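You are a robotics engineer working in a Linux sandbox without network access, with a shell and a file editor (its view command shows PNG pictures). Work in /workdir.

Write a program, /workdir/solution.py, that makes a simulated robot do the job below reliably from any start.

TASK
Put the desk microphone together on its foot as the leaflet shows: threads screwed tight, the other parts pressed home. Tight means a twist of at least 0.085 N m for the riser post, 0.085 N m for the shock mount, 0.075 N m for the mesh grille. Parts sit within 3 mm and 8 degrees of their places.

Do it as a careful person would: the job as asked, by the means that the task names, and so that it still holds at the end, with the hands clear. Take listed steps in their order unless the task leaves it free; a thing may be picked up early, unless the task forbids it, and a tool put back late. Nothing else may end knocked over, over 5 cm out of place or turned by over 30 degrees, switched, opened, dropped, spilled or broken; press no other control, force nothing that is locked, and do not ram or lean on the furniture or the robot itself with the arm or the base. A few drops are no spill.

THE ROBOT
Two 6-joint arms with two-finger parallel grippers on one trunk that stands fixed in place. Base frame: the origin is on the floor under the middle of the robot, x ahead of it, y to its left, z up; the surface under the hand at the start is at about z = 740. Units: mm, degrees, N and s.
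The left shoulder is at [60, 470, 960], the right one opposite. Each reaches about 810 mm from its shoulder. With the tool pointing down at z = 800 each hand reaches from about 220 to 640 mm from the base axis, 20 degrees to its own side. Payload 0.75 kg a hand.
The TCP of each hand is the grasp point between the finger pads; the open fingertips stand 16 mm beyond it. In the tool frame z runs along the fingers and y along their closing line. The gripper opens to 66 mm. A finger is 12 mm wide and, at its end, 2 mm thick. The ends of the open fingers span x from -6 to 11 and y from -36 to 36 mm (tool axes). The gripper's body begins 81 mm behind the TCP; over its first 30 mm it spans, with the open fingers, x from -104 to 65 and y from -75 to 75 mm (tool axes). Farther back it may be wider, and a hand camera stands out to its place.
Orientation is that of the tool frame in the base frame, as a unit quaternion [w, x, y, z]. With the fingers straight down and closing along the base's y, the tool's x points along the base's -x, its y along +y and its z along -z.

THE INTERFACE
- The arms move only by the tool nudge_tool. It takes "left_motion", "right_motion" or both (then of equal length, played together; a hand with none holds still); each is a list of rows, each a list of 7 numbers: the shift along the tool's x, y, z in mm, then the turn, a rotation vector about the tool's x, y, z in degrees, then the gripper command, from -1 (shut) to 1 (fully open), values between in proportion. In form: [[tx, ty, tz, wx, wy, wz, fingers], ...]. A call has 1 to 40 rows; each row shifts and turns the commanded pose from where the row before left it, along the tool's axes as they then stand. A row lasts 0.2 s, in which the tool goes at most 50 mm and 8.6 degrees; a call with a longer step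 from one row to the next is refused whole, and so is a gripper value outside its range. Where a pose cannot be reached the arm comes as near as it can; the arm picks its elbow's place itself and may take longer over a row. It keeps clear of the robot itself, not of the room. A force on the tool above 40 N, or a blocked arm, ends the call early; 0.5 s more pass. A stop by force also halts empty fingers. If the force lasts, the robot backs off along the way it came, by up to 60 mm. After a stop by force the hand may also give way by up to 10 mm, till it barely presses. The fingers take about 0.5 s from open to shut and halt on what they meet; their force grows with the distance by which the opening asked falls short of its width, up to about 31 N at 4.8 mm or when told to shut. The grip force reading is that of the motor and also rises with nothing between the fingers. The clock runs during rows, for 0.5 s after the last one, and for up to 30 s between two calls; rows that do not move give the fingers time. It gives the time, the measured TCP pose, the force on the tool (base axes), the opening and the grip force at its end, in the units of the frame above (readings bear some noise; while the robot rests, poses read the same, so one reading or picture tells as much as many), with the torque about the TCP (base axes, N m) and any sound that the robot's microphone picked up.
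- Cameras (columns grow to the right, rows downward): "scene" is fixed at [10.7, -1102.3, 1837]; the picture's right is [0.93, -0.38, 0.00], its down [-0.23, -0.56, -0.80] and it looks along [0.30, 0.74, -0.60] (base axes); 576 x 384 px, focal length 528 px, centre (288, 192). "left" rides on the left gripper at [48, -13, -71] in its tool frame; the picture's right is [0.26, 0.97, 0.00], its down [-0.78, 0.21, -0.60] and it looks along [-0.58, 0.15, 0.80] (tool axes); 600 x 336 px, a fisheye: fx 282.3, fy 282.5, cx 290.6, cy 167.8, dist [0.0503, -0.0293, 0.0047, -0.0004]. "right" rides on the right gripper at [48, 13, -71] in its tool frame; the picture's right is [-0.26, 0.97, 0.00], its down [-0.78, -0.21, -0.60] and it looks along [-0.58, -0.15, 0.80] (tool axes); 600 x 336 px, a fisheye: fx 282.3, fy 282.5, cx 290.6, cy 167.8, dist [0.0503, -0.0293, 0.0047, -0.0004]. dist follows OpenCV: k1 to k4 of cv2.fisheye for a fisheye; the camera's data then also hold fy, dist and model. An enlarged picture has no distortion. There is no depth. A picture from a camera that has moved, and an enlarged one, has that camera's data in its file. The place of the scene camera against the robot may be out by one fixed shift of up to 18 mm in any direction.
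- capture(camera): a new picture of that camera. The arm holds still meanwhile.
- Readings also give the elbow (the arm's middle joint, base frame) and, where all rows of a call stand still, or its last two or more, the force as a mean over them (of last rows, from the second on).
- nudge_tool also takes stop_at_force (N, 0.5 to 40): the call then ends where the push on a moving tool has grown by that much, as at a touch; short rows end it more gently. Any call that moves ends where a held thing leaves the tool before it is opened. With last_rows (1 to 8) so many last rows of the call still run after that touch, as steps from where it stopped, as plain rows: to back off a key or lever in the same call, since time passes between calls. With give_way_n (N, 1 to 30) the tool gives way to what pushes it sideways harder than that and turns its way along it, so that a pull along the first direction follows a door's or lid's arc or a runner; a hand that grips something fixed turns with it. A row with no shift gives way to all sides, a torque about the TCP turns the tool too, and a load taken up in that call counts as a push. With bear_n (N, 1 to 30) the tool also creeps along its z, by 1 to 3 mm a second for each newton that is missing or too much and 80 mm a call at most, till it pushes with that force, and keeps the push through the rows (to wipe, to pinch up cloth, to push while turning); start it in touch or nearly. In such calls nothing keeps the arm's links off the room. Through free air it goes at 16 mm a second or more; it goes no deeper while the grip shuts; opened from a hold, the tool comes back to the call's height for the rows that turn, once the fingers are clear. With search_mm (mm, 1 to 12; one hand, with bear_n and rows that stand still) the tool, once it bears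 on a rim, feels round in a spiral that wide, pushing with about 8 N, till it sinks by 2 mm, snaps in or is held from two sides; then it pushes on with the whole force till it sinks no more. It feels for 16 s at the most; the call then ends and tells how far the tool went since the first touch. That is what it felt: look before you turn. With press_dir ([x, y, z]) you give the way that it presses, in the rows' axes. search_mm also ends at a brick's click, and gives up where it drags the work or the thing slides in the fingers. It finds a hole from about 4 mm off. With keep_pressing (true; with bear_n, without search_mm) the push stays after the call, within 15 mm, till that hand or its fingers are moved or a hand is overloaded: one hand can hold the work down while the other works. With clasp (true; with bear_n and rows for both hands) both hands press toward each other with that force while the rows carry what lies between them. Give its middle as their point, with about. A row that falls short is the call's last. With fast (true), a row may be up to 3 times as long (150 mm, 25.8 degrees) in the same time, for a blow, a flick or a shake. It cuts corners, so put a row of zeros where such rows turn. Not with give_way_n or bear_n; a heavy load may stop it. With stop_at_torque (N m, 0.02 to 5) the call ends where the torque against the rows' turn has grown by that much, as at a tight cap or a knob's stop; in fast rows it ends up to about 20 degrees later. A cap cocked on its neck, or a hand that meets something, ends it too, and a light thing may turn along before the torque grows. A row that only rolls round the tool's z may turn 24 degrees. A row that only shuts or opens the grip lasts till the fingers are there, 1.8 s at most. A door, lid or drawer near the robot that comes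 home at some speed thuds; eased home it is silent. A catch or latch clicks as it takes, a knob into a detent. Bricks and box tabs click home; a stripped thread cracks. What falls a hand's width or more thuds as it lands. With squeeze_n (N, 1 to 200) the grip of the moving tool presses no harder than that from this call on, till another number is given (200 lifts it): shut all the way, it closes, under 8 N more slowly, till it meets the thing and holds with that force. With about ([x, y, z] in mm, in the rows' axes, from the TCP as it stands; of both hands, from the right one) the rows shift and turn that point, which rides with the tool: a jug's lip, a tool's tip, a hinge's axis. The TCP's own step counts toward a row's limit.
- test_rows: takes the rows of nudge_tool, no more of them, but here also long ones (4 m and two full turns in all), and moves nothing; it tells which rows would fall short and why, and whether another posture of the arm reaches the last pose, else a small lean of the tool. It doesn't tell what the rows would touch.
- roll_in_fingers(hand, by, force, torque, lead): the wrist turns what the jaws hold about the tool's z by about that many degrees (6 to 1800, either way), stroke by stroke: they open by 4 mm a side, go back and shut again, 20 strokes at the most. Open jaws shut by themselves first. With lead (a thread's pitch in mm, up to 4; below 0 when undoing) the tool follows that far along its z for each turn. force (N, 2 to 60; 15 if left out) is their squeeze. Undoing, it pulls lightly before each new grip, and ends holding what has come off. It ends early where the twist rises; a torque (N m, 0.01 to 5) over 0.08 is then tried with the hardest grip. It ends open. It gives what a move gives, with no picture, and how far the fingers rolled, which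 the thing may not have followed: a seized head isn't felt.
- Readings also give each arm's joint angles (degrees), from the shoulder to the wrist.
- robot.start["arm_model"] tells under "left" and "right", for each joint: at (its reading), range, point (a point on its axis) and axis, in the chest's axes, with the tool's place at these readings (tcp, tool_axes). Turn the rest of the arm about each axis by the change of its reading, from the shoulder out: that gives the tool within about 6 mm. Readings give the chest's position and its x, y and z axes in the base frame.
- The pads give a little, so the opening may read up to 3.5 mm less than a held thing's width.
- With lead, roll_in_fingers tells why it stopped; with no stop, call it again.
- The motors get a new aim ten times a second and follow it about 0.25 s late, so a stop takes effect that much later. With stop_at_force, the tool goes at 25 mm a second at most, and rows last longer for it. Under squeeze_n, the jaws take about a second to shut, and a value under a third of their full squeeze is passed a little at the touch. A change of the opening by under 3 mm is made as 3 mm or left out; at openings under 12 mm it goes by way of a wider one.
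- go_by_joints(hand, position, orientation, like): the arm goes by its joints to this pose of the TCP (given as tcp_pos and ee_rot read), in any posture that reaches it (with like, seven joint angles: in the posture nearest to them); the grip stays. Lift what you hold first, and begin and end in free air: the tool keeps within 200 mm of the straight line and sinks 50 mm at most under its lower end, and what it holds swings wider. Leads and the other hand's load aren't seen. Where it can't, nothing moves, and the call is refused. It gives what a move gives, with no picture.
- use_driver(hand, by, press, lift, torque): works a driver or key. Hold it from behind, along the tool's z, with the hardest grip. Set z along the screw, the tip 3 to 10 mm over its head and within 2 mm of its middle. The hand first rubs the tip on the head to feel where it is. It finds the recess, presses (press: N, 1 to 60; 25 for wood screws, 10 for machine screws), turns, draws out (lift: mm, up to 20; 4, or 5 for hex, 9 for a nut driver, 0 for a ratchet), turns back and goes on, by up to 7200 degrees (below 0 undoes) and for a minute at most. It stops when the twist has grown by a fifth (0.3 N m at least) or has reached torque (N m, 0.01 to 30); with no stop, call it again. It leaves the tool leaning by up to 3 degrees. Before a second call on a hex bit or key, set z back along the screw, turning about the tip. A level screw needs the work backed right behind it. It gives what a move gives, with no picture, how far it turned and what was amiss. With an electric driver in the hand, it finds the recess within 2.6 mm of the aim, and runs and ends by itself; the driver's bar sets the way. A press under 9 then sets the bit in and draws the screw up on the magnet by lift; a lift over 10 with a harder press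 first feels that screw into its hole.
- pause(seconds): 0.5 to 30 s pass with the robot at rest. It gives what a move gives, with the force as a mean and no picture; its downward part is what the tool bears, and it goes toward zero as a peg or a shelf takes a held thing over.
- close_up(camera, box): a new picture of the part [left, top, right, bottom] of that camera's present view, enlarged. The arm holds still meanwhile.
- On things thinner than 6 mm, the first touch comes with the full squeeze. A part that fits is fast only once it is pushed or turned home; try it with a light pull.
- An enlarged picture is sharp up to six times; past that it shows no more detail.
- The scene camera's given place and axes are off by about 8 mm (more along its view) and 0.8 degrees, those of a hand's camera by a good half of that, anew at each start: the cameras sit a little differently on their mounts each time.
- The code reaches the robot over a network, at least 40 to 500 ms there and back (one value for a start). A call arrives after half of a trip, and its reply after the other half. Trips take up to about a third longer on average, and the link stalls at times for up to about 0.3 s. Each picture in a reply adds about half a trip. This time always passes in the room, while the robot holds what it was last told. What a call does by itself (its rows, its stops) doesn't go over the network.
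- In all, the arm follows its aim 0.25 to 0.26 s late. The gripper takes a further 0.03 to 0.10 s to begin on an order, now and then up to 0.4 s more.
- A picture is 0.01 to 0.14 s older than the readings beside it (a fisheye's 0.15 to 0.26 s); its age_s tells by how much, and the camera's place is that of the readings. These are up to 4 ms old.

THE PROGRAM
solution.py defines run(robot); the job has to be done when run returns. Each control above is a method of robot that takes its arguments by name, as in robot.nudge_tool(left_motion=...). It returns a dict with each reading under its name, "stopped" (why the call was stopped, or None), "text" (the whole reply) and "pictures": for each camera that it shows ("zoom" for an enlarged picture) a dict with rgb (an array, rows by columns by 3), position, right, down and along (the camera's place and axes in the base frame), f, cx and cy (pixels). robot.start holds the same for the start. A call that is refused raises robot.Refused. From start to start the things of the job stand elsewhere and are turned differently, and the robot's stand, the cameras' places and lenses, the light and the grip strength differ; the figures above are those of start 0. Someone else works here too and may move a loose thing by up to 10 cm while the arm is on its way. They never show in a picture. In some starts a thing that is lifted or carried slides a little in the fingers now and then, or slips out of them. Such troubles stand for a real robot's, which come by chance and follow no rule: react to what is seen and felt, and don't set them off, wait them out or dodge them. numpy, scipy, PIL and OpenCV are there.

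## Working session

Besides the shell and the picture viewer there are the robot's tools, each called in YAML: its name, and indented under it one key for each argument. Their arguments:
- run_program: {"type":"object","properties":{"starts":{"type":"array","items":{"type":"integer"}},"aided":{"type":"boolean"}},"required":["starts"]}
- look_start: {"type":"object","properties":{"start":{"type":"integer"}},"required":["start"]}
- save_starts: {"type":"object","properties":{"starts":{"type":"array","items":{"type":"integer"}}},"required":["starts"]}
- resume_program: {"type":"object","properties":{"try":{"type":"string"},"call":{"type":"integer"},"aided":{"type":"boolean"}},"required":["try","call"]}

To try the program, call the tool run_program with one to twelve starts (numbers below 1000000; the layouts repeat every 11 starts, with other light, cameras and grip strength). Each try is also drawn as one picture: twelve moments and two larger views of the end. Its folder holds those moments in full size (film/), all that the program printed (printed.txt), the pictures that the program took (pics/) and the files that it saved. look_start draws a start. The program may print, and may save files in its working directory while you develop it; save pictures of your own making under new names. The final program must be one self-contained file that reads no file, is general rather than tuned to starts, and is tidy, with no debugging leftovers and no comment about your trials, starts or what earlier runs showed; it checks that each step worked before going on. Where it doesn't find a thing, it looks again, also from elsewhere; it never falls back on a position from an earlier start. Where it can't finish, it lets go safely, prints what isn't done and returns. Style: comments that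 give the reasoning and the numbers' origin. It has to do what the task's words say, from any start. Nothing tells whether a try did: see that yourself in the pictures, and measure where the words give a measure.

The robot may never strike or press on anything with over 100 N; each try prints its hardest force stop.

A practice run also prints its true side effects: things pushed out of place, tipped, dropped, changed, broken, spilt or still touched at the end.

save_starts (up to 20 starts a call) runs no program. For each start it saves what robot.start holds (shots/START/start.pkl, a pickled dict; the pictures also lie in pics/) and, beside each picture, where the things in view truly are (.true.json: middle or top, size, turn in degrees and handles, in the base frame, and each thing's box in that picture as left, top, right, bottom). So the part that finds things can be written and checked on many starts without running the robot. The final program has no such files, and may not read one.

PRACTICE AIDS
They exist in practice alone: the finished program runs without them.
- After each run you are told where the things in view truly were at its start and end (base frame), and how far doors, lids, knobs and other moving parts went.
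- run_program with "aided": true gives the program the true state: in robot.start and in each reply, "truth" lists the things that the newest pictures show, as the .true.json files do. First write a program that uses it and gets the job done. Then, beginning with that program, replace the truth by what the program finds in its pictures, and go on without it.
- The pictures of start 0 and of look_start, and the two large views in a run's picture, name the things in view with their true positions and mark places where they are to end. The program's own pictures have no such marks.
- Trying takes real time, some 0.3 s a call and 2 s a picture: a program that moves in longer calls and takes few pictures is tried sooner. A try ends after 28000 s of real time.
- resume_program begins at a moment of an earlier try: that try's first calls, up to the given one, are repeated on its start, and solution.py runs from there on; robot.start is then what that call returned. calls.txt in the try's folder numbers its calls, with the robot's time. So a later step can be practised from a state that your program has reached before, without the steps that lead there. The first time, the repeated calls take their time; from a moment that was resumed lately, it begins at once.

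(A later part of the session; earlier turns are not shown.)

```bash
cd /workdir; ls; wc -l src/*.py; cat build.sh; cat dev/full.py dev/log.py dev/dbg.py
```

```text
__pycache__
build.sh
cal
dev
m.png
m_scene.png
mont.py
pics
runs
shots
showtruth.py
solution.py
src
start0
    91 src/a_head.py
   302 src/b_arm.py
   271 src/c_board.py
   163 src/d_shapes.py
    64 src/e_fit.py
    69 src/f_parts.py
   195 src/g_search.py
   277 src/h_plan.py
   186 src/i_eyes.py
   506 src/j_job.py
  2124 total
#!/bin/bash
# build.sh dev-files...
cd /workdir; for f in src/*.py "$@"; do cat $f; echo; echo; done > solution.py; python3 -m py_compile solution.py
_run=run
def run(robot): harness(robot,_run)


# ---- development harness (not part of the final program) ----
import pickle, time, traceback
np.set_printoptions(suppress=True, linewidth=200, precision=2)
class Log:
    def __init__(s,robot):
        s.r=robot; s.start=robot.start; s.Refused=robot.Refused; s.log=[('start',{},s.strip(robot.start))]; s.notes=[]; s.npic=0; s.truth={}; s.keep(robot.start)
    def keep(s,r):
        for t in r.get('truth') or []: s.truth[t['name']]=t
        s.t=r.get('time_s',getattr(s,'t',0))
    def strip(s,r):
        o={k:v for k,v in r.items() if k!='pictures'}
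        o['pictures']={c:{k:v for k,v in p.items() if k!='rgb'} for c,p in r.get('pictures',{}).items()}
        return o
    def __getattr__(s,n):
        f=getattr(s.r,n)
        def g(**kw):
            r=f(**kw); s.log.append((n,kw,s.strip(r))); s.keep(r)
            if n=='close_up': r['pictures']['zoom']['n']=s.npic; s.npic+=1
            return r
        return g
    def save(s): pickle.dump(s.log,open('log.pkl','wb')); pickle.dump(VIEWS,open('views.pkl','wb'))
VIEWS=[]
_vi=View.__init__
def _view_init(self,picture,pose,arm=None):
    _vi(self,picture,pose,arm); self.n=picture.get('n')
    VIEWS.append(dict(n=self.n,pose=pose,side=arm and arm.side,reading=arm and arm.reading,opening=arm and arm.width,cal=arm and (arm.offset.copy(),arm.shift.copy(),arm.mount)))
View.__init__=_view_init


# ---- development only ----
TN={'foot':'stand foot','riser':'riser post','mount':'shock mount','body':'microphone body','capsule':'microphone capsule','grille':'mesh grille','foam':'foam windscreen','filter':'pop filter'}
LOGF=open('dbg.txt','w'); ROBOT=None; MAX_SETBACKS=5
def say(*a): print('%4d %3d'%(len(ROBOT.log)-1,ROBOT.npic),*a,file=LOGF,flush=True)
def truth(job,n):
    t=ROBOT.truth.get(TN[n]); return t and '<%d %d %d y%d t%d>'%(*t['centre'],t['yaw'],t['tilt']) or ''
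def status(job,tag,n):
    a=job.arm; r=ROBOT.log[-1][2]; P=compose(a.pose,a.held[1]) if a.held else job.bench.poses[n]
    ex=[l[:110] for l in r['text'].split('\n') if l and not l.startswith(('left','right','chest','time','truth','stops so far')) and 'of its own' not in l][:3]
    say(tag,P[0]-job.bench.seat(n)[0],'F',a.force,'Tz %.2f'%a.torque,'w',a.width,truth(job,n),truth(job,'foot'),*ex)
def save_state(job,tag,**kw):
    A=[{k:v for k,v in a.__dict__.items() if k!='robot'} for a in job.arms]
    J={k:v for k,v in job.__dict__.items() if k not in('robot','arms','arm','bench','filter_arm','hold')}
    pickle.dump((A,J,job.arms.index(job.arm),0,job.hold and tuple(job.hold),(job.bench.board,job.bench.stack),job.bench.poses,ROBOT.truth,dict(ROBOT.start),kw),open('state_%d_%s.pkl'%(len(ROBOT.log)-1+BASE,tag),'wb')); say('STATE',tag,len(ROBOT.log)-1+BASE)
BASE=0
import builtins
def print(*a,**k): builtins.print(*a,**k) if k or not str(a[0]).startswith('Setback') else None
def load_state(robot,f):
    global BASE
    BASE=int(f.split('state_')[1].split('_')[0])
    A,J,i,k,hold,board,poses,T,start,kw=pickle.load(open(f,'rb')); robot.start=start; robot.truth={**T,**robot.truth}
    job=Job.__new__(Job); job.__dict__.update(J); job.robot=robot; job.arms=[]
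    for d in A: a=Arm.__new__(Arm); a.__dict__.update(d); a.robot=robot; job.arms.append(a)
    job.arm=job.arms[i]; job.hold=hold and Hold(*hold); job.bench=Bench(board[0]); job.bench.poses=poses
    job.bench.restack(board[1]); return job,kw
def harness(robot,f):
    global ROBOT
    ROBOT=Log(robot); t0=time.time(); c0=time.process_time()
    try: f(ROBOT)
    except Exception: traceback.print_exc(file=LOGF); builtins.print(traceback.format_exc()[-70:])
    finally: say('END robot %.0f s, real %.0f s, cpu %.0f s'%(ROBOT.t,time.time()-t0,time.process_time()-c0)); ROBOT.save()
```

```bash
cd /workdir; cat src/j_job.py
```

```text
# ---------------------------------------------------------------------------------------------
# Handling the parts
# ---------------------------------------------------------------------------------------------

class Hands(Eyes):
    """Takes parts, and puts them down where and how they are easier to take."""

    hold = None                        # the hold in which the working hand has its part

    def reach_for(self, name, plan):
        """Goes to a planned grasp with open fingers, and corrects it by a last look on the way."""
        bench, arm, hold = self.bench, plan.arm, plan.hold
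        self.use(arm)
        self.hold, arm.opening = hold, hold.opening
        say("take", name, arm.side, plan.q, round(plan.cost, 1), hold.point)  #D
        bench.travel(arm, arm.posture(backed(plan.pose, APPROACH)))
        place = lambda: bench.poses[name][0] + bench.poses[name][1] @ hold.point
        planned = place()
        self.confirm(name, [self.look(name, planned, min(SHAPES[name].radius + 15, 55))])
        goal = shifted(plan.pose, place() - planned)
        arm.move(backed(goal, 25), step=10)
        arm.settle(backed(goal, 25), within=1.2)
        arm.move(goal, step=5, free=False)
        say("  at", goal[0] - arm.pose[0], arm.force)  #D
        if norm(goal[0] - arm.pose[0]) > 8:
            raise Trouble(f"the fingers don't get round the {name}")

    def shut(self, name, squeeze=200):
        """The pads give by 3.5 mm. Foam gives by 2 mm for each newton, so it gets just a few."""
        squeeze, give = (5, 24) if name == "foam" else (squeeze, 5)
        width = self.arm.grip(0, squeeze_n=squeeze)
        say("  width", width)  #D
        if not -give < width - self.hold.width < 3:
            raise Trouble(f"the fingers shut to {width} mm on the {name}")

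    def close_on(self, name, plan):
        """Grasps a part, and returns its pose in the tool frame."""
        self.reach_for(name, plan)
        self.shut(name)
        plan.arm.events = ""
        # Shutting has centred the part and turned it square to the closing line.
        p, R = compose(inverse(plan.arm.pose), self.bench.poses[name])
        square = swing(R[:, 2], R[:, 2] * [1, 0, 1]) @ R
        return (p + R @ plan.hold.point) * [1, 0, 1] - square @ plan.hold.point, square

    def take(self, name, plan):
        arm = plan.arm
        arm.held = name, self.close_on(name, plan)
        del self.bench.poses[name]
        arm.move(shifted(arm.pose, 38 * UP), step=6, free=False)

    def let_go(self):
        """Opens the fingers and draws the hand back."""
        arm = self.arm
        if arm.held:
            self.bench.poses[arm.held[0]], arm.held = compose(arm.pose, arm.held[1]), None
        arm.grip(self.hold.opening, squeeze_n=200)
        arm.move(backed(arm.pose, APPROACH - 8), step=8)

    def bring_over(self, poses, height):
        """Carries the held part to a height above the best of some poses, and looks how it lies in the
        fingers by then. Returns the tool's pose that puts it there, and whether the look worked."""
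        arm = self.arm
        for first in (True, False):
            plan = next(placings(self.bench, arm, *arm.held, self.hold, poses(arm.held[1])), None)
            above = plan and arm.posture(shifted(plan.pose, height * UP))
            if above is None:
                raise Trouble(f"the {arm.held[0]} can't be brought to its place as it is held")
            self.bench.travel(arm, above)
            if first:
                seen = self.look_in_hand(self.hold.point)
        return plan.pose, seen

    def put(self, poses):
        arm = self.arm
        goal, _ = self.bring_over(poses, 35)
        arm.move(shifted(goal, 8 * UP), step=8)
        arm.settle(shifted(goal, 8 * UP), arm.held[1][0], within=2)
        for height in (2, -1):
            arm.move(shifted(goal, height * UP), step=2.5, free=False)
            if arm.force[2] > 12:      # more than the joints' friction makes
                break
        say("put", arm.held[0], arm.q, goal[0] - arm.pose[0], arm.force)  #D
        self.let_go()

    def places(self, arm, name, upright, anyhow=False):
        """What gives the poses in which to put down a part, from how it is held."""
        spots = free_spots(self.bench, arm, name, self.chance)
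        return lambda held: standing(spots) if upright else lying(self.bench, arm, name, held, spots, anyhow)

    def shift(self, name):
        """Stands a part up within easy reach. Where no grasp allows that, lays it so that one will."""
        bench = self.bench
        options = [(True, (0, 15, 30, 42, 48, 52, 55, 58, 62))] if SHAPES[name].round else []
        arms = self.arms if SHAPES[name].round else [self.nearest_arm(bench.middle(name))]
        for upright, slants in options + [(False, range(40, 141, 10))]:
            places = {arm: self.places(arm, name, upright) for arm in arms}
            for plan in itertools.islice(grasps(bench, arms, name, slants, HOLDS[name], self.chance), 40):
                held = compose(inverse(plan.pose), bench.poses[name])
                if any(placings(bench, plan.arm, name, held, plan.hold, places[plan.arm](held))):
                    self.take(name, plan)
                    return self.put(places[plan.arm])
        raise Trouble(f"there is no way to take the {name}")

    def slide_foot(self, spin):
        """Slides the foot by its socket as far toward its home as one grasp allows; it is too heavy to
        lift. Tells whether there was such a grasp."""
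        bench = self.bench
        plans = itertools.islice(grasps(bench, self.arms, "foot", (0, 15, 30, 45, 55), HOLDS["foot"], self.chance), 24)
        ways = [(plan.cost + max(map(awkwardness, path)) - done, plan, path) for plan in plans for done, path in slides(bench, plan, spin)]
        for _, plan, path in sorted(ways, key=lambda way: way[0]):
            arm = plan.arm
            if all(bench.room(arm, q, plan.hold.opening, but=["foot"]) > 3 for q in path):
                held = self.close_on("foot", plan)
                try:
                    arm.follow(path, free=False, push=6 * unit((HOME - bench.poses["foot"][0]) * [1, 1, 0]))
                    say("  slid", len(path), arm.forward(path[-1])[0] - arm.pose[0], path[-1] - arm.q, arm.force, arm.width)  #D
                    arm.relax()
                finally:
                    bench.poses["foot"] = compose(arm.pose, held)
                self.let_go()
                return True
        return False

    def off_seat(self, name):
        """Where a part, held or not, is from its seat."""
        arm = self.arm
        return (compose(arm.pose, arm.held[1]) if arm.held else self.bench.poses[name])[0] - self.bench.seat(name)[0]

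    def leave_on_stack(self, name):
        """From now on the part counts as on the microphone, whatever the fingers do."""
        bench = self.bench
        bench.poses[name] = shifted(bench.seat(name), np.clip(self.off_seat(name)[2], 0, JOINTS[name].entry) * UP)
        bench.restack(bench.stack + [name])
        self.arm.held = None

    def lift(self, height):
        """Lifts the held part as far as the arm can; tells whether it came free."""
        arm = self.arm
        goals = [shifted(arm.pose, share * height * UP) for share in (1, 0.6, 0.3)]
        try:
            arm.move(next(filter(arm.line, goals), arm.pose), step=5, free=False)
        except Trouble:
            if "force" not in arm.events:
                raise
            return False
        return True

    def recover(self):
        """After a setback: puts down what is still held, and brings the hand into free air."""
        arm, bench = self.arm, self.bench
        arm.relax()
        if bench is None:
            return
        if arm.held:
            name = arm.held[0]
            dropped, arm.events = arm.width < 3 or "left the tool" in arm.events, ""
            if not dropped and self.lift(50):
                self.look_in_hand(self.hold.point)
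                for upright in (SHAPES[name].round, False):
                    places = self.places(arm, name, upright, anyhow=True)
                    if any(placings(bench, arm, *arm.held, self.hold, places(arm.held[1]))):
                        return self.put(places)
                raise Trouble(f"there is no place for the {name}")
            # A part that is dropped, or caught, is looked for below the hand first.
            if name == list(JOINTS)[len(bench.stack)] and norm(self.off_seat(name)[:2]) < 15:
                self.leave_on_stack(name)
            else:
                p = arm.pose[0] * [1, 1, 0]
                bench.poses[name], arm.held = (p + bench.ground(p) * UP, np.eye(3)), None
        if self.hold and arm.opening < self.hold.opening:
            arm.grip(self.hold.opening, squeeze_n=200)
        if bench.room(arm, arm.q, arm.width) < 20:
            for away in (backed(arm.pose, 50), backed(arm.pose, 25), shifted(arm.pose, 30 * UP)):
                if arm.line(away):
                    arm.move(away, step=8)
                    break


# ---------------------------------------------------------------------------------------------
# Putting the microphone together
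# ---------------------------------------------------------------------------------------------

TIGHT = 0.11                       # N m: the 0.085 asked for, and a margin for the reading's noise
FIRM = 33.0                        # N as read: push fits take up to 30, and the robot stops at 40
FINGERTIPS = {"body": 20, "capsule": 8, "foam": 10}      # openings at which both tips bear on a part's top
MAX_SETBACKS = 8                   # for one part


class Job(Hands):
    def __init__(self, robot):
        super().__init__(robot)
        self.fitted = []
        self.felt = set()                  # parts that were felt to be tight, or heard to snap home

    def seats(self, name):
        p, R = self.bench.seat(name)
        return standing([p]) if SHAPES[name].round else [(0, (p, frame(UP, side * R[:, 1]))) for side in (1, -1)]

    def bring_foot(self, name):
        """Clears the way, and slides the foot home with its socket toward the arm that will bring the
        filter: that hand comes from outside, slanted, and has to pass the robot's platform, which it
        can from 40 to 90 degrees aside. Tightening turns the foot some 10 degrees clockwise."""
        bench = self.bench
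        bare = not bench.stack
        for _ in range(8):
            self.study("foot")
            if "filter" in bench.stack:
                return
            p, R = bench.poses["foot"]
            spin = (10 * bare - 62 * self.nearest_arm(bench.middle("filter")).sign - bearing(R[:, 1]) + 180) % 360 - 180
            if norm(p - HOME) < (20 if bare else 30) and abs(spin) < (14 if bare else 22 if name == "filter" else 180):
                return
            blocks = lambda other: other != "foot" and bench.in_the_way(bench.middle(other), min(SHAPES[other].radius, 40))
            for other in list(filter(blocks, bench.poses)):
                self.study(other)
                if blocks(other):
                    self.shift(other)
            if not self.slide_foot(spin):
                break
        if norm(bench.poses["foot"][0] - HOME) > 120:      # nearer than that, one hand at least can still work on it
            raise Trouble("the foot doesn't get to its place")

    def fitting_grasp(self, name):
        """A grasp in which a part can be put on and fastened, or None."""
        slants = (0,) if SHAPES[name].round else (54, 58, 62, 66)
        for plan in itertools.islice(grasps(self.bench, self.arms, name, slants, HOLDS[name][:1], self.chance), 20):
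            held = compose(inverse(plan.pose), self.bench.poses[name])
            if any(placings(self.bench, plan.arm, name, held, plan.hold, self.seats(name))):
                return plan

    def fetch(self, name):
        for _ in range(5):
            self.study(name)
            plan = self.fitting_grasp(name)
            if plan:
                return self.take(name, plan)
            self.shift(name)
        raise Trouble(f"the {name} can't be brought to lie well")

    def line_up(self, name):
        """Brings the held part right over what takes it. Returns the tool's pose with the part at its seat."""
        bench, arm, (seat, entry) = self.bench, self.arm, JOINTS[name]
        top = bench.shapes["foot"].height - seat[2] if SHAPES[name].round else entry
        goal, seen = self.bring_over(lambda held: self.seats(name), top + 18)
        if not seen:
            raise Trouble(f"the {name} doesn't lie in the fingers as it should")
        # The target is measured in nearly the posture of the fitting, so that the arm's errors cancel,
        # and past the held part and the fingers: from both sides, and from a little behind.
        views = []
        for x, y in (-10, 55), (-10, -55), (-15, 0):
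            for share in (1, 0.5):
                q = arm.posture(shifted(goal, (top + 28) * UP + goal[1] @ [x, y, 0] * share))
                if q is not None and bench.room(arm, q, arm.width, arm.held) > 8:
                    bench.travel(arm, q)
                    views.append(self.look("foot", bench.seat(name)[0] + (top - 18) * UP, 45))
                    break
        self.confirm("foot", views, doubt=(4, 4, 0.8, 0.3, 0.3, 2))
        bottom = arm.held[1][0]
        goal = shifted(goal, bench.seat(name)[0] - goal[0] - goal[1] @ bottom)
        for height in sorted({top + 14, top + 4, entry + 4}, reverse=True):
            arm.move(shifted(goal, height * UP), step=5)
            if height < top + 14:
                miss = arm.settle(shifted(goal, height * UP), bottom, within=0.8)
                say("  hover", height, miss, arm.q)  #D
        return goal

    def sunk(self, name, by):
        """Whether the held part has gone so far into what takes it. The hand alone doesn't tell: it
        also sinks if the part gives way in the fingers, or slips off to one side."""
        seen = self.look_in_hand(self.hold.point)
        status(self, "  sunk?", name)  #D
        off = self.off_seat(name)
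        return seen and -3 < off[2] < JOINTS[name].entry - by and norm(off[:2]) < 6

    def ease_down(self, seated):
        """Squeezed, the foam is oval and stops on the grille's dome; let go there, it lands askew.
        So the fingers ease in two steps, toward its own 54 mm, while they guide it down."""
        arm = self.arm
        for opening, height in (49, 22), (52.5, 4):
            for _ in range(3):
                with contextlib.suppress(Trouble):      # the robot may take so light a hold for a lost one
                    arm.grip(opening, squeeze_n=200)
                    status(self, "  eased", "foam")  #D
                    arm.move(shifted(seated, height * UP), step=2, free=False)
                    status(self, "  lower", "foam")  #D
                    break
                status(self, "  stopped", "foam")  #D

    def insert(self, name):
        """Sets the held part on what takes it, so far that it stays there."""
        arm, entry = self.arm, JOINTS[name].entry
        for _ in range(3):
            goal = self.line_up(name)
            save_state(self, "hover_" + name, goal=goal)  #D
            arm.move(shifted(goal, (entry - 9) * UP), step=2, free=False)
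            status(self, "  down", name)  #D
            if name == "foam":
                self.ease_down(goal)
                break
            if self.sunk(name, 4):      # the height is known to about 2 mm
                break
            arm.feel_for_hole()
            status(self, "  searched", name)  #D
            # The grille can't fall off the capsule, and turning makes it drop into its thread.
            if self.sunk(name, -3 if name == "grille" else 2.2) or not self.lift(24):
                break      # what holds it so firmly that it can't be lifted has taken it
        else:
            raise Trouble(f"the {name} doesn't go on")
        self.leave_on_stack(name)

    def push(self, name, way, hardest):
        """Pushes straight down, harder each time that the hand stops, till the part snaps home,
        the hand has gone all the way, or the push is as hard as it may be."""
        arm = self.arm
        p, R = arm.pose
        force = 4
        while "snap" not in arm.events and force < hardest + 14:      # the arm yields more than its aim allows for
            gone = p[2] - arm.pose[0][2]
            try:
                arm.move((p - (gone + np.clip(way - gone, 3, 10)) * UP, R), step=2, free=False, push=-force * UP, rest=2)
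            except Trouble:
                break
            status(self, f"  press {force} {way - p[2] + arm.pose[0][2]:.1f}", name)  #D
            if arm.force[2] > hardest - 3 or p[2] - arm.pose[0][2] > way + 6:
                break
            force += 5 * (p[2] - arm.pose[0][2] - gone < 2.5)
        arm.relax()
        if "snap" in arm.events:
            self.felt.add(name)

    def press(self, name):
        """Presses the held part home. One that the fingertips can reach on top is not forced in the
        grip, where it may be cocked."""
        if name != "foam":      # its grip is too light for a push
            self.push(name, self.off_seat(name)[2], 24 if name in FINGERTIPS else FIRM)
        self.let_go()

    def press_on_top(self, name):
        """Presses a part home with the fingertips, which leaves it free to right itself."""
        bench, opening = self.bench, FINGERTIPS[name]
        tips = lambda side: hold_pose(bench.poses[name][0] + SHAPES[name].height * UP, 0, side, 0, FINGER[0, 0])
        ways = [(awkwardness(q) + self.chance(), arm, tips(side)) for arm in self.arms for side in ROUND
                for q in [arm.posture(backed(tips(side), 30), spare=8)] if q is not None and arm.posture(tips(side)) is not None]
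        if not ways:
            raise Trouble(f"the top of the {name} is out of reach")
        _, arm, goal = min(ways, key=lambda way: way[0])
        self.use(arm)
        self.hold, arm.opening, arm.events = None, opening, ""
        bench.travel(arm, arm.posture(backed(goal, 30)))
        self.confirm(name, [self.look(name, goal[0] - 25 * UP, 45)], doubt=(3, 3, 1.5, 1, 1, 1))
        goal = shifted(goal, bench.poses[name][0] + SHAPES[name].height * UP - goal[0] - goal[1] @ (PAD + FINGER[0, 0] * UP))
        arm.move(backed(goal, 6), step=6)
        arm.settle(backed(goal, 6), PAD + FINGER[0, 0] * UP)
        self.push(name, 6 + self.off_seat(name)[2], FIRM)
        arm.move(backed(goal, 30), step=8)

    def over(self, name):
        """The tool's pose straight over a part on the stack, with the fingers round it."""
        R = frame(-UP, self.arm.pose[1][:, 1])
        return self.bench.poses[name][0] + self.hold.point - R @ (PAD + 4 * UP), R

    def stroke(self, name, degrees):
        """Turns a threaded part in a new grip. Returns the twist that it is left with."""
        arm, hold, bench = self.arm, self.hold, self.bench
        if arm.aim_guessed:
            arm.relax()
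        arm.twist(PAD, -degrees / 2 - arm.sign * arm.q[5])
        self.confirm(name, [self.look(name, arm.pose[0] + 15 * arm.pose[1][:, 2], 45)], doubt=(2, 2, 1.5, 1, 1, 1))
        bench.poses["foot"] = shifted(bench.poses["foot"], self.off_seat(name) * [1, 1, 0])      # each stroke drags it a little
        arm.settle(self.over(name), PAD)
        point = arm.pose[1].T @ (bench.poses[name][0] - arm.pose[0]) * [1, 0, 0]
        self.shut(name, THREADS[name] if degrees > 0 else 200)
        arm.wait(2)
        held = compose(inverse(arm.pose), bench.poses[name])
        q0 = arm.q[5]  #D
        try:
            arm.twist(point, degrees, push=5, lead=PITCH, stop_at_torque=0.1 if degrees > 0 else 1)
            stopped = False
        except Trouble:
            stopped = True
        bench.poses[name] = compose(arm.pose, held)[0], bench.poses["foot"][1]
        status(self, f"  stroke {abs(arm.q[5] - q0):.0f} {stopped} {point[0]:.1f}", name)  #D
        if not stopped:
            arm.grip(hold.opening, squeeze_n=200)
            return 0.0
        # The stop lets the wrist spring back, so a plain short turn follows. What the torque
        # reading drops by as the fingers open is the twist that the part was left with.
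        arm.twist(point, 18, push=5)
        arm.wait(3)
        twisted = arm.torque
        arm.grip(hold.opening, squeeze_n=200)
        arm.wait(2)
        say("  twist", round(arm.torque - twisted, 3), truth(self, name))  #D
        return arm.torque - twisted

    def screw(self, name):
        """Turns the part in strokes till it twists the wrist back."""
        arm = self.arm
        arm.relax()
        arm.grip(self.hold.opening, squeeze_n=200)
        if angle_between(arm.pose[1][:, 2], -UP) > 5:      # the part had swung in the fingers
            arm.move(self.over(name), step=5)
        for _ in range(10):
            if self.stroke(name, 270) > TIGHT:
                if self.off_seat(name)[2] < 3:
                    self.felt.add(name)
                    return self.let_go()
                self.stroke(name, -270)      # tight but high: the thread has started askew
        raise Trouble(f"the {name} doesn't get tight")

    def fasten_again(self, name):
        if name in FINGERTIPS:
            return self.press_on_top(name)
        plan = self.fitting_grasp(name)
        if plan is None:
            raise Trouble(f"the {name} can't be taken again")
        if name in THREADS:
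            self.reach_for(name, plan)
            self.screw(name)
        else:
            self.close_on(name, plan)
            self.press(name)

    def sits(self, name):
        """Looks from two sides whether the part on the stack is at its seat."""
        bench, shape = self.bench, SHAPES[name]
        views = self.views(name, bench.seat(name)[0] + 20 * UP, 190, 65, slope=58)
        for doubt in (6, 2):
            foot, _ = fit_pose(bench.shapes["foot"], bench.poses["foot"], views, (doubt, doubt, 1, 0.3, 0.3, 2))
            bench.poses["foot"] = foot
        seat, R = bench.seat(name)
        fits = [fit_pose(shape, (seat + rise * UP, R), views, (2, 2, 4, 3, 3, 3)) for rise in range(0, int(JOINTS[name].entry) + 1, 4)]
        if name == "foam":      # it may be stuck askew, half way down
            fits += [fit_pose(shape, (seat + 17 * UP, about_z(side) @ about_y(lean)), views, (3, 3, 4, 6, 6, 6))
                     for side in range(0, 360, 45) for lean in (15, 28)]
        pose, support = max(fits, key=lambda fit: fit[1])
        # The bare stack has edges that mimic the next part's, but not its colours: a part that is there has
        # a likeness of 0.85 and more, one that isn't 0.3 or so. Nothing mimics the filter, whose hoop is out of view.
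        clues = [view.clues for view in views]
        like = likeness_at(shape, pose, clues, [clue.usable for clue in clues]) if shape.round else 1.0
        say("check", name, round(support, 2), pose[0] - seat, round(angle_between(pose[1][:, 2], R[:, 2]), 1), "foot", foot[0], truth(self, name), truth(self, "foot"), round(like, 2))  #D
        if support < CONVINCING or like < 0.6:
            if self.setbacks:      # the foot has just been found anew, so it is the part that has gone
                bench.restack(bench.stack[:-1])
                self.felt.discard(name)
                bench.poses[name] = foot[0] + 80 * X, np.eye(3)
            raise Trouble(f"the {name} is not to be seen on the microphone")
        bench.poses[name] = pose if name in FINGERTIPS else (pose[0], R)
        # The task allows 3 mm and 8 degrees. Sideways a part has no play, so that only tells a wrong fit.
        miss = pose[0] - seat
        return abs(miss[2]) < 2.4 and norm(miss[:2]) < 4 and angle_between(pose[1][:, 2], R[:, 2]) < 7

    def fit(self, name):
        bench = self.bench
        if name in bench.stack:
            bench.poses.pop(name, None)      # it goes where the foot goes
        if self.setbacks in (3, 6):      # by now one part may have been taken for another
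            self.find_loose_parts(self.overview())
        if self.setbacks or not bench.stack or name == "filter":
            self.bring_foot(name)
        save_state(self, "begin_" + name)  #D
        if name not in bench.stack:
            self.fetch(name)
            self.insert(name)
            self.screw(name) if name in THREADS else self.press(name)
        # A snap may go unheard, so a part that has had two firm pushes more is judged by sight alone.
        for pushes in range(3):
            if self.sits(name) and (name in self.felt or pushes == 2):
                del bench.poses[name]
                return self.fitted.append(name)
            if pushes < 2:
                self.fasten_again(name)
        raise Trouble(f"the {name} is not home")

    def persist(self, step, *arguments):
        """Tries a step till it works; after each setback the hand is first brought to safety."""
        for self.setbacks in range(MAX_SETBACKS + 1):
            try:
                if self.setbacks:
                    self.recover()
                return step(*arguments)
            except (Trouble, self.robot.Refused) as trouble:
                print(f"Setback: {trouble}.")
                say("TROUBLE", trouble)  #D
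        raise Trouble("too many setbacks")

    def park(self):
        if self.bench:
            self.bench.travel(self.arm, PARKED)

    def assemble(self):
        for name in JOINTS:
            self.persist(self.fit, name)


def run(robot):
    job = Job(robot)
    with contextlib.suppress(Trouble):
        job.persist(job.set_up)
        job.assemble()
    with contextlib.suppress(Trouble):
        job.persist(job.recover)
        job.persist(job.park)
    missing = [name for name in JOINTS if name not in job.fitted]
    print(f"Not done: {', '.join(missing)}." if missing else "The microphone is put together.")
```

```bash
cd /workdir; cat src/a_head.py src/b_arm.py
```

```text
"""Puts the desk microphone together on its foot.

Units are mm, degrees, N and s. Poses are (position, rotation matrix) in the base frame.
"""
import collections
import contextlib
import copy
import functools
import itertools

import cv2
import numpy as np
from scipy import ndimage
from scipy.optimize import least_squares
from scipy.spatial.transform import Rotation

X, Y, UP = np.eye(3)
TOOL_DOWN = np.diag([-1.0, 1.0, -1.0])
TABLE_Z = 740.0                    # given; the calibration ties the hands to it through the board


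class Trouble(Exception):
    """A step did not work out; it may be tried again after a new look."""


def norm(v):
    return np.linalg.norm(v, axis=-1)


def unit(v):
    v = np.asarray(v, float)
    return v / np.maximum(norm(v), 1e-9)[..., None]


def turn(vector):
    """Rotation matrix of a rotation vector in degrees."""
    x, y, z = np.radians(vector)
    a = np.sqrt(x * x + y * y + z * z) + 1e-12
    K = np.array([[0, -z, y], [z, 0, -x], [-y, x, 0]]) / a
    return np.eye(3) + np.sin(a) * K + (1 - np.cos(a)) * K @ K


def turn_of(R):
    return np.degrees(Rotation.from_matrix(R).as_rotvec())


def about_y(degrees):
    c, s = np.cos(np.radians(degrees)), np.sin(np.radians(degrees))
    return np.array([[c, 0, s], [0, 1, 0], [-s, 0, c]])


def about_z(degrees):
    c, s = np.cos(np.radians(degrees)), np.sin(np.radians(degrees))
    return np.array([[c, -s, 0], [s, c, 0], [0, 0, 1]])


def angle_between(a, b):
    return np.degrees(np.arccos(np.clip(unit(a) @ unit(b), -1, 1)))


def bearing(v):
    return np.degrees(np.arctan2(v[1], v[0]))


def swing(a, b):
    """The shortest rotation that takes direction a to direction b."""
    axis = np.cross(a, b)
    if norm(axis) < 1e-9:
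        axis = np.cross(a, X if abs(a[0]) < 0.9 else Y)
    return turn(unit(axis) * angle_between(a, b))


def frame(z, y):
    """Axes with this z and with y as near to the given one as may be."""
    z = unit(z)
    y = unit(y - z * (y @ z))
    return np.stack([np.cross(y, z), y, z], 1)


def compose(a, b):
    return a[0] + a[1] @ b[0], a[1] @ b[1]


def inverse(a):
    return -a[1].T @ a[0], a[1].T


def shifted(pose, by):
    return pose[0] + by, pose[1]


# ---------------------------------------------------------------------------------------------
# The arms
# ---------------------------------------------------------------------------------------------

# Link lengths and joint ranges as robot.start["arm_model"] gives them, less its idle third joint.
UPPER_ARM = np.array([59.55, 0.0, 300.0])
FOREARM, HAND = 300.0, 199.7
# The wrist is kept bent one way: then each pose has one posture, and no path makes the wrist flip.
JOINT_LOW = np.array([-175.0, -104, 2, -175, 4, -175])
JOINT_HIGH = np.array([175.0, 70, 178, 175, 120, 175])
STRAIGHT_ELBOW = 11.2              # the elbow's reading with the arm at full stretch

# How the soft joints behave, measured on this kind of arm: a joint moves only once its aim is
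# FRICTION degrees ahead, and it yields by GIVE degrees for each N m that weight or a push puts on it.
FRICTION = np.array([0.17, 1.12, 0.22, 0.12, 0.2, 0.25])
GIVE = np.array([0.15, 0.16, 0.09, 0.9, 0.7, 0.9])
LINK_WEIGHTS = np.array([9.3, 3.8, 4.8, 8.3])      # N: upper arm, forearm, wrist, gripper

OPEN = 66.0                        # widest opening of the fingers

# A finger, measured with the other hand's camera: at each z of the tool, its span in x, and how
# far its inner and outer faces lie outside the pad.
FINGER = np.array([(16, -3, 9, 0, 2), (0, -7, 13, 0, 9), (-20, -14, 17, 0, 17), (-40, -21, 24, 0, 24),
                   (-58, -27, 35, 6, 28), (-80, -22, 24, 8, 28)], float)


def fingers(opening, grown=0.0):
    """Points on the edges of the two fingers in the tool frame, closer together toward the tips."""
    z = np.array([16, 12, 8, 4, 0, -5, -10, -16, -23, -31, -40, -49, -58, -69, -80.0])
    low, high, inner, outer = (np.interp(-z, -FINGER[:, 0], column) for column in FINGER[:, 1:].T)
    one = np.array([np.stack([x, opening / 2 + y, z + grown * (z == 16)], 1)
                    for x in (low - grown, (low + high) / 2, high + grown) for y in (inner - grown, outer + grown)])
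    return one, one * [1, -1, 1]


class Arm:
    """One arm, moved in true coordinates: its readings are corrected by calibrated offsets,
    and its aims lead the wanted path by the joints' sag and friction."""

    def __init__(self, robot, side):
        self.robot, self.side = robot, side
        self.sign = 1 if side == "right" else -1
        model = robot.start["arm_model"][side]
        self.shoulder = np.add(model["point"][1], np.round(robot.start["chest position"]))
        self.offset = np.zeros(6)          # true joint angles less their readings
        self.shift = np.zeros(3)           # true shoulder less the given one
        picture = robot.start["pictures"][side]
        self.given_mount = compose(inverse(self.forward(np.delete(model["at"], 2), given=True)),
                                   camera_pose(picture))
        self.mount = self.given_mount      # the camera in the tool frame
        self.lean = np.zeros(6)            # which way each joint last strained against its friction
        self.trim = np.zeros(6)            # what the model of sag and friction leaves unexplained
        self.held = None                   # name of the part in the fingers, and its pose in the tool frame
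        self.opening = OPEN
        self.aim = None                    # the commanded pose
        self.aim_guessed = False
        self.events = ""                   # sounds and stops since this was last cleared
        self.take(robot.start)

    def chain(self, q, given=False):
        """Tool pose, and a point on and the direction of each joint's axis."""
        s = self.sign
        shoulder = self.shoulder if given else self.shoulder + self.shift
        waist = about_z(s * q[0])
        upper = waist @ about_y(q[1])
        elbow = shoulder + upper @ UPPER_ARM
        fore = upper @ about_y(q[2])
        wrist = elbow + FOREARM * fore[:, 2]
        rolled = fore @ about_z(s * q[3])
        R = rolled @ about_y(q[4]) @ about_z(s * q[5])
        points = np.array([shoulder, shoulder, elbow, wrist, wrist, wrist])
        axes = np.array([s * UP, waist[:, 1], waist[:, 1], s * fore[:, 2], rolled[:, 1], s * R[:, 2]])
        return (wrist + HAND * R[:, 2], R), points, axes

    def forward(self, q, given=False):
        return self.chain(q, given)[0]

    def jacobian(self, q, point=(0, 0, 0)):
        """Shift of a point of the tool (mm) and turn of the tool (degrees) per degree of each joint."""
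        (p, R), points, axes = self.chain(q)
        return np.vstack([np.radians(np.cross(axes, p + R @ point - points)).T, axes.T])

    def posture(self, pose, spare=4.0):
        """The true joint angles, elbow up, that reach a pose clear of the joints' ends, or None."""
        p, R = pose
        wrist = p - HAND * R[:, 2] - self.shoulder - self.shift
        a, d = norm(UPPER_ARM), norm(wrist)
        if not 150 < d < a + FOREARM - 2.5:      # the last 2.5 mm of stretch take 10 degrees of elbow
            return None
        heading = bearing(wrist)
        slope = np.degrees(np.arctan2(norm(wrist[:2]), wrist[2]))
        upper = slope - np.degrees(np.arccos((a * a + d * d - FOREARM ** 2) / (2 * a * d)))
        fore = slope + np.degrees(np.arccos((FOREARM ** 2 + d * d - a * a) / (2 * FOREARM * d)))
        M = (about_z(heading) @ about_y(fore)).T @ R
        q = np.array([self.sign * heading, upper - STRAIGHT_ELBOW, fore - upper + STRAIGHT_ELBOW,
                      self.sign * bearing(M[:, 2]), np.degrees(np.arccos(np.clip(M[2, 2], -1, 1))),
                      self.sign * bearing([-M[2, 0], M[2, 1]])])
        spare = spare * np.array([1, 0.15, 1, 1, 0.6, 1])      # the far parts need all of the shoulder's range
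        return q if np.all((q - self.offset > JOINT_LOW + spare) & (q - self.offset < JOINT_HIGH - spare)) else None

    def read_joints(self, q, pose):
        """Joint readings are rounded to 0.1 degrees; the pose read with them sharpens them."""
        p, R = self.forward(q, given=True)
        weight = np.r_[[1 / 0.06] * 3, [1 / 0.05] * 3]
        A = np.vstack([self.jacobian(q) * weight[:, None], np.eye(6) / 0.05])
        b = np.r_[np.r_[pose[0] - p, turn_of(pose[1] @ R.T)] * weight, np.zeros(6)]
        return q + np.linalg.lstsq(A, b, rcond=None)[0]

    def take(self, reply):
        """Keeps the readings of a reply."""
        get = lambda name: reply[f"{self.side}_{name}"]
        w, x, y, z = get("ee_rot")
        pose = np.array(get("tcp_pos")), Rotation.from_quat([x, y, z, w]).as_matrix()
        self.reading = self.read_joints(np.delete(get("joint angles"), 2), pose)
        self.force = np.array(reply.get(f"{self.side}_mean force", get("force")))
        self.torque = pose[1][:, 2] @ get("ft_torque")      # about the tool's z
        self.width = get("gripper_width")
        self.events += f"{reply.get('heard') or ''} {reply.get('stopped') or ''} "
        return reply

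    @property
    def q(self):
        return self.reading + self.offset

    @property
    def pose(self):
        return self.forward(self.q)

    @property
    def grip_command(self):
        return 2 * self.opening / OPEN - 1

    def aim_for(self, q, push=(0, 0, 0)):
        """The commanded pose that brings the joints to q, or holds them there pushing with a force."""
        (p, R), points, axes = self.chain(q)
        shoulder, elbow, wrist = points[1:4]
        places = np.array([0.3 * shoulder + 0.7 * elbow, 0.65 * elbow + 0.35 * wrist,
                           0.13 * elbow + 0.87 * wrist, wrist + R @ [-12, 0, 73], p])
        forces = np.vstack([LINK_WEIGHTS[:, None] * UP, push])
        torque = [axes[j] @ np.cross(places[first:] - points[j], forces[first:]).sum(0) / 1000
                  for j, first in enumerate((0, 0, 1, 2, 3, 3))]
        aim = q - self.offset + GIVE * torque + FRICTION * self.lean + self.trim
        aim[2] = max(aim[2], STRAIGHT_ELBOW + 4)
        return self.forward(aim, given=True)

    def send(self, aims, **options):
        """Plays commanded poses, one a row, and more rows where a step would be too long."""
        rows = []
        for p, R in aims:
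            spin = turn_of(self.aim[1].T @ R)
            n = int(max(norm(p - self.aim[0]) / 48, norm(spin) / 8.4)) + 1
            for k in range(n):
                axes = self.aim[1] @ turn(spin * k / n)
                rows.append([float(v) for v in (*axes.T @ (p - self.aim[0]) / n, *spin / n, self.grip_command)])
            self.aim = p, R
        for first in range(0, len(rows), 40):
            reply = self.take(self.robot.nudge_tool(**{f"{self.side}_motion": rows[first:first + 40]}, **options))
            if reply["stopped"] or "out of reach" in reply["text"]:
                self.lose_aim()
                raise Trouble(f"the {self.side} arm was stopped: {reply['stopped'] or 'out of reach'}")
        return reply

    def lose_aim(self):
        """After a stop or a built-in motion the robot aims to hold the arm where it stands. That aim is
        known to a degree or two, which will do nearby but would grow to centimetres along a long way."""
        self.lean, self.trim = np.zeros(6), np.zeros(6)
        self.aim, self.aim_guessed = self.aim_for(self.q), True

    def follow(self, path, free=True, rest=1, push=(0, 0, 0)):
        """Follows true joint angles, one set a row. In free air what is missed at the end trims
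        later aims; in touch with something it must not, or the push would build up."""
        aims, last = [], self.q
        for i, q in enumerate(path):
            lean = np.where(np.abs(q - last) > 0.035, np.sign(q - last), self.lean)
            if i == 0 and np.any(lean != self.lean):
                self.lean = lean                  # a row of its own takes up the friction
                aims.append(self.aim_for(last, push))
            self.lean = lean
            self.trim *= np.exp(-np.abs(q - last) / 20)      # a trim holds only nearby
            aims.append(self.aim_for(q, push))
            last = q
        reply = self.send(aims + aims[-1:] * rest)
        if free:
            self.trim = np.clip(self.trim + 0.6 * (last - self.q), -1.5, 1.5)      # the rest is chance
        return reply

    def along(self, poses, q):
        """Joint angles that lead on from q through some poses, as far as they can be followed."""
        path = [q]
        for pose in poses:
            q = self.posture(pose)
            if q is None or np.abs(q - path[-1]).max() > 20:
                break
            path.append(q)
        return path[1:]

    def line(self, goal, step=20.0, start=None):
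        """Joint angles along a straight line to a pose, or None where it can't be followed."""
        q = self.q if start is None else start
        p, R = self.forward(q)
        spin = turn_of(R.T @ goal[1])
        n = int(max(norm(goal[0] - p) / step, norm(spin) / 6)) + 1
        path = self.along([(p + k * (goal[0] - p), R @ turn(k * spin)) for k in np.arange(1, n + 1) / n], q)
        return path if len(path) == n else None

    def move(self, goal, step=20.0, **options):
        path = self.line(goal, step)
        if path is None:
            raise Trouble(f"the {self.side} arm can't go straight to {goal[0].round()}")
        return self.follow(path, **options)

    def settle(self, goal, point=(0, 0, 0), within=1.0, tries=8):
        """Brings a point of the tool to where it would be at the goal, level more exactly than in
        height. Elbow and wrist move in jerks of 1 to 3 mm, so it takes some tries to land near."""
        wanted = self.posture(goal)
        for _ in range(tries):
            p, R = self.pose
            miss = goal[0] + goal[1] @ point - p - R @ point
            if wanted is None or norm(miss[:2]) < within and abs(miss[2]) < 2 * within and norm(turn_of(goal[1] @ R.T)) < 1.5:
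                break
            step = wanted - self.q
            step[np.abs(step) < [0, 0.15, 0, 0.5, 0.5, 0.7]] = 0      # near enough, if the others make up for it
            J = self.jacobian(self.q, point)[:2]
            step[[0, 2]] += np.linalg.solve(J[:, [0, 2]].T @ J[:, [0, 2]] + np.eye(2), J[:, [0, 2]].T @ (miss[:2] - J @ step))
            self.follow([self.q + step])
        p, R = self.pose
        return goal[0] + goal[1] @ point - p - R @ point

    def jump(self, q):
        """Goes by the joints through free air, which also fixes the commanded pose anew."""
        self.lean, self.trim = np.sign(np.round(q - self.q)), np.zeros(6)
        p, R = self.aim_for(q)
        x, y, z, w = Rotation.from_matrix(R).as_quat()
        try:
            reply = self.robot.go_by_joints(hand=self.side, position=p.tolist(),
                                            orientation=[float(v) for v in (w, x, y, z)],
                                            like=np.insert(q - self.offset, 2, 0).tolist())
        except self.robot.Refused as refusal:
            raise Trouble(f"the {self.side} arm can't change its posture: {refusal}")
        self.aim, self.aim_guessed = (p, R), False
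        if self.take(reply)["stopped"]:
            self.lose_aim()
            raise Trouble(f"the {self.side} arm was stopped: {reply['stopped']}")

    def relax(self):
        """Takes the strain out of the arm, so that it doesn't spring when the fingers let go."""
        try:
            self.jump(self.q)
        except Trouble:
            self.send([self.aim_for(self.q)])

    def twist(self, point, degrees, push=0.0, lead=0.0, **options):
        """Turns the tool about the line along its z through a point of it, sinking by a thread's lead.
        The last joint turns it; the first, fourth and fifth keep that line where it is."""
        start, (p, R) = self.q, self.pose
        fixed = p + R @ point
        self.lean, self.trim = np.zeros(6), np.zeros(6)
        aims = []
        for done in np.linspace(0, degrees, int(abs(degrees) / 8.3) + 2):
            q = start + self.sign * done * np.eye(6)[5]
            p, R = self.forward(q)
            J = self.jacobian(q, point)[:, [0, 3, 4]]
            A = np.vstack([J[:2], J[3:5], 0.3 * np.eye(3)])
            q[[0, 3, 4]] += np.linalg.lstsq(A, np.r_[(fixed - p - R @ point)[:2], np.zeros(5)], rcond=None)[0]
            aims.append(shifted(self.aim_for(q, -push * UP), -lead * done / 360 * UP))
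        if norm(aims[0][0] - self.aim[0]) > 1:      # a call of its own, or taking up the push reads as a torque
            self.send(aims[:1])
        self.send(aims[1:], **options)

    def feel_for_hole(self):
        """Lets the robot rub the held part round on a rim till it sinks."""
        down = [float(v) for v in self.pose[1].T @ -UP]
        self.take(self.robot.nudge_tool(**{f"{self.side}_motion": [[0, 0, 0, 0, 0, 0, self.grip_command]] * 3},
                                        bear_n=8, search_mm=4, press_dir=down))
        self.lose_aim()
        self.relax()

    def wait(self, rows=2):
        return self.send([self.aim] * rows)

    def grip(self, opening, **options):
        self.opening = float(np.clip(opening, 0, OPEN))
        self.send([self.aim] * 3, **options)
        return self.width

    def look(self, at=None, radius=60.0):
        """An enlarged picture, of what lies within a radius of a point or else of the view's middle."""
        box = [132, 0, 468, 336]
        if at is not None:
            lens = self.robot.start["pictures"][self.side]
            p, R = compose(self.pose, self.mount)
            ray = R.T @ (at - p)
            off_axis = np.radians(angle_between(ray, UP))      # near enough the fisheye's image height
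            middle = [lens["cx"], lens["cy"]] + lens["f"] * off_axis * unit(ray[:2])
            half = np.clip(lens["f"] * np.arctan(radius / norm(ray)), 45, 168)
            u, v = np.clip(middle, half, [600 - half, 336 - half])
            box = [int(u - half), int(v - half), int(u + half), int(v + half)]
        picture = self.robot.close_up(camera=self.side, box=box)["pictures"]["zoom"]
        self.reading = self.read_joints(self.reading, compose(camera_pose(picture), inverse(self.given_mount)))
        return View(picture, compose(self.pose, self.mount), self)
```

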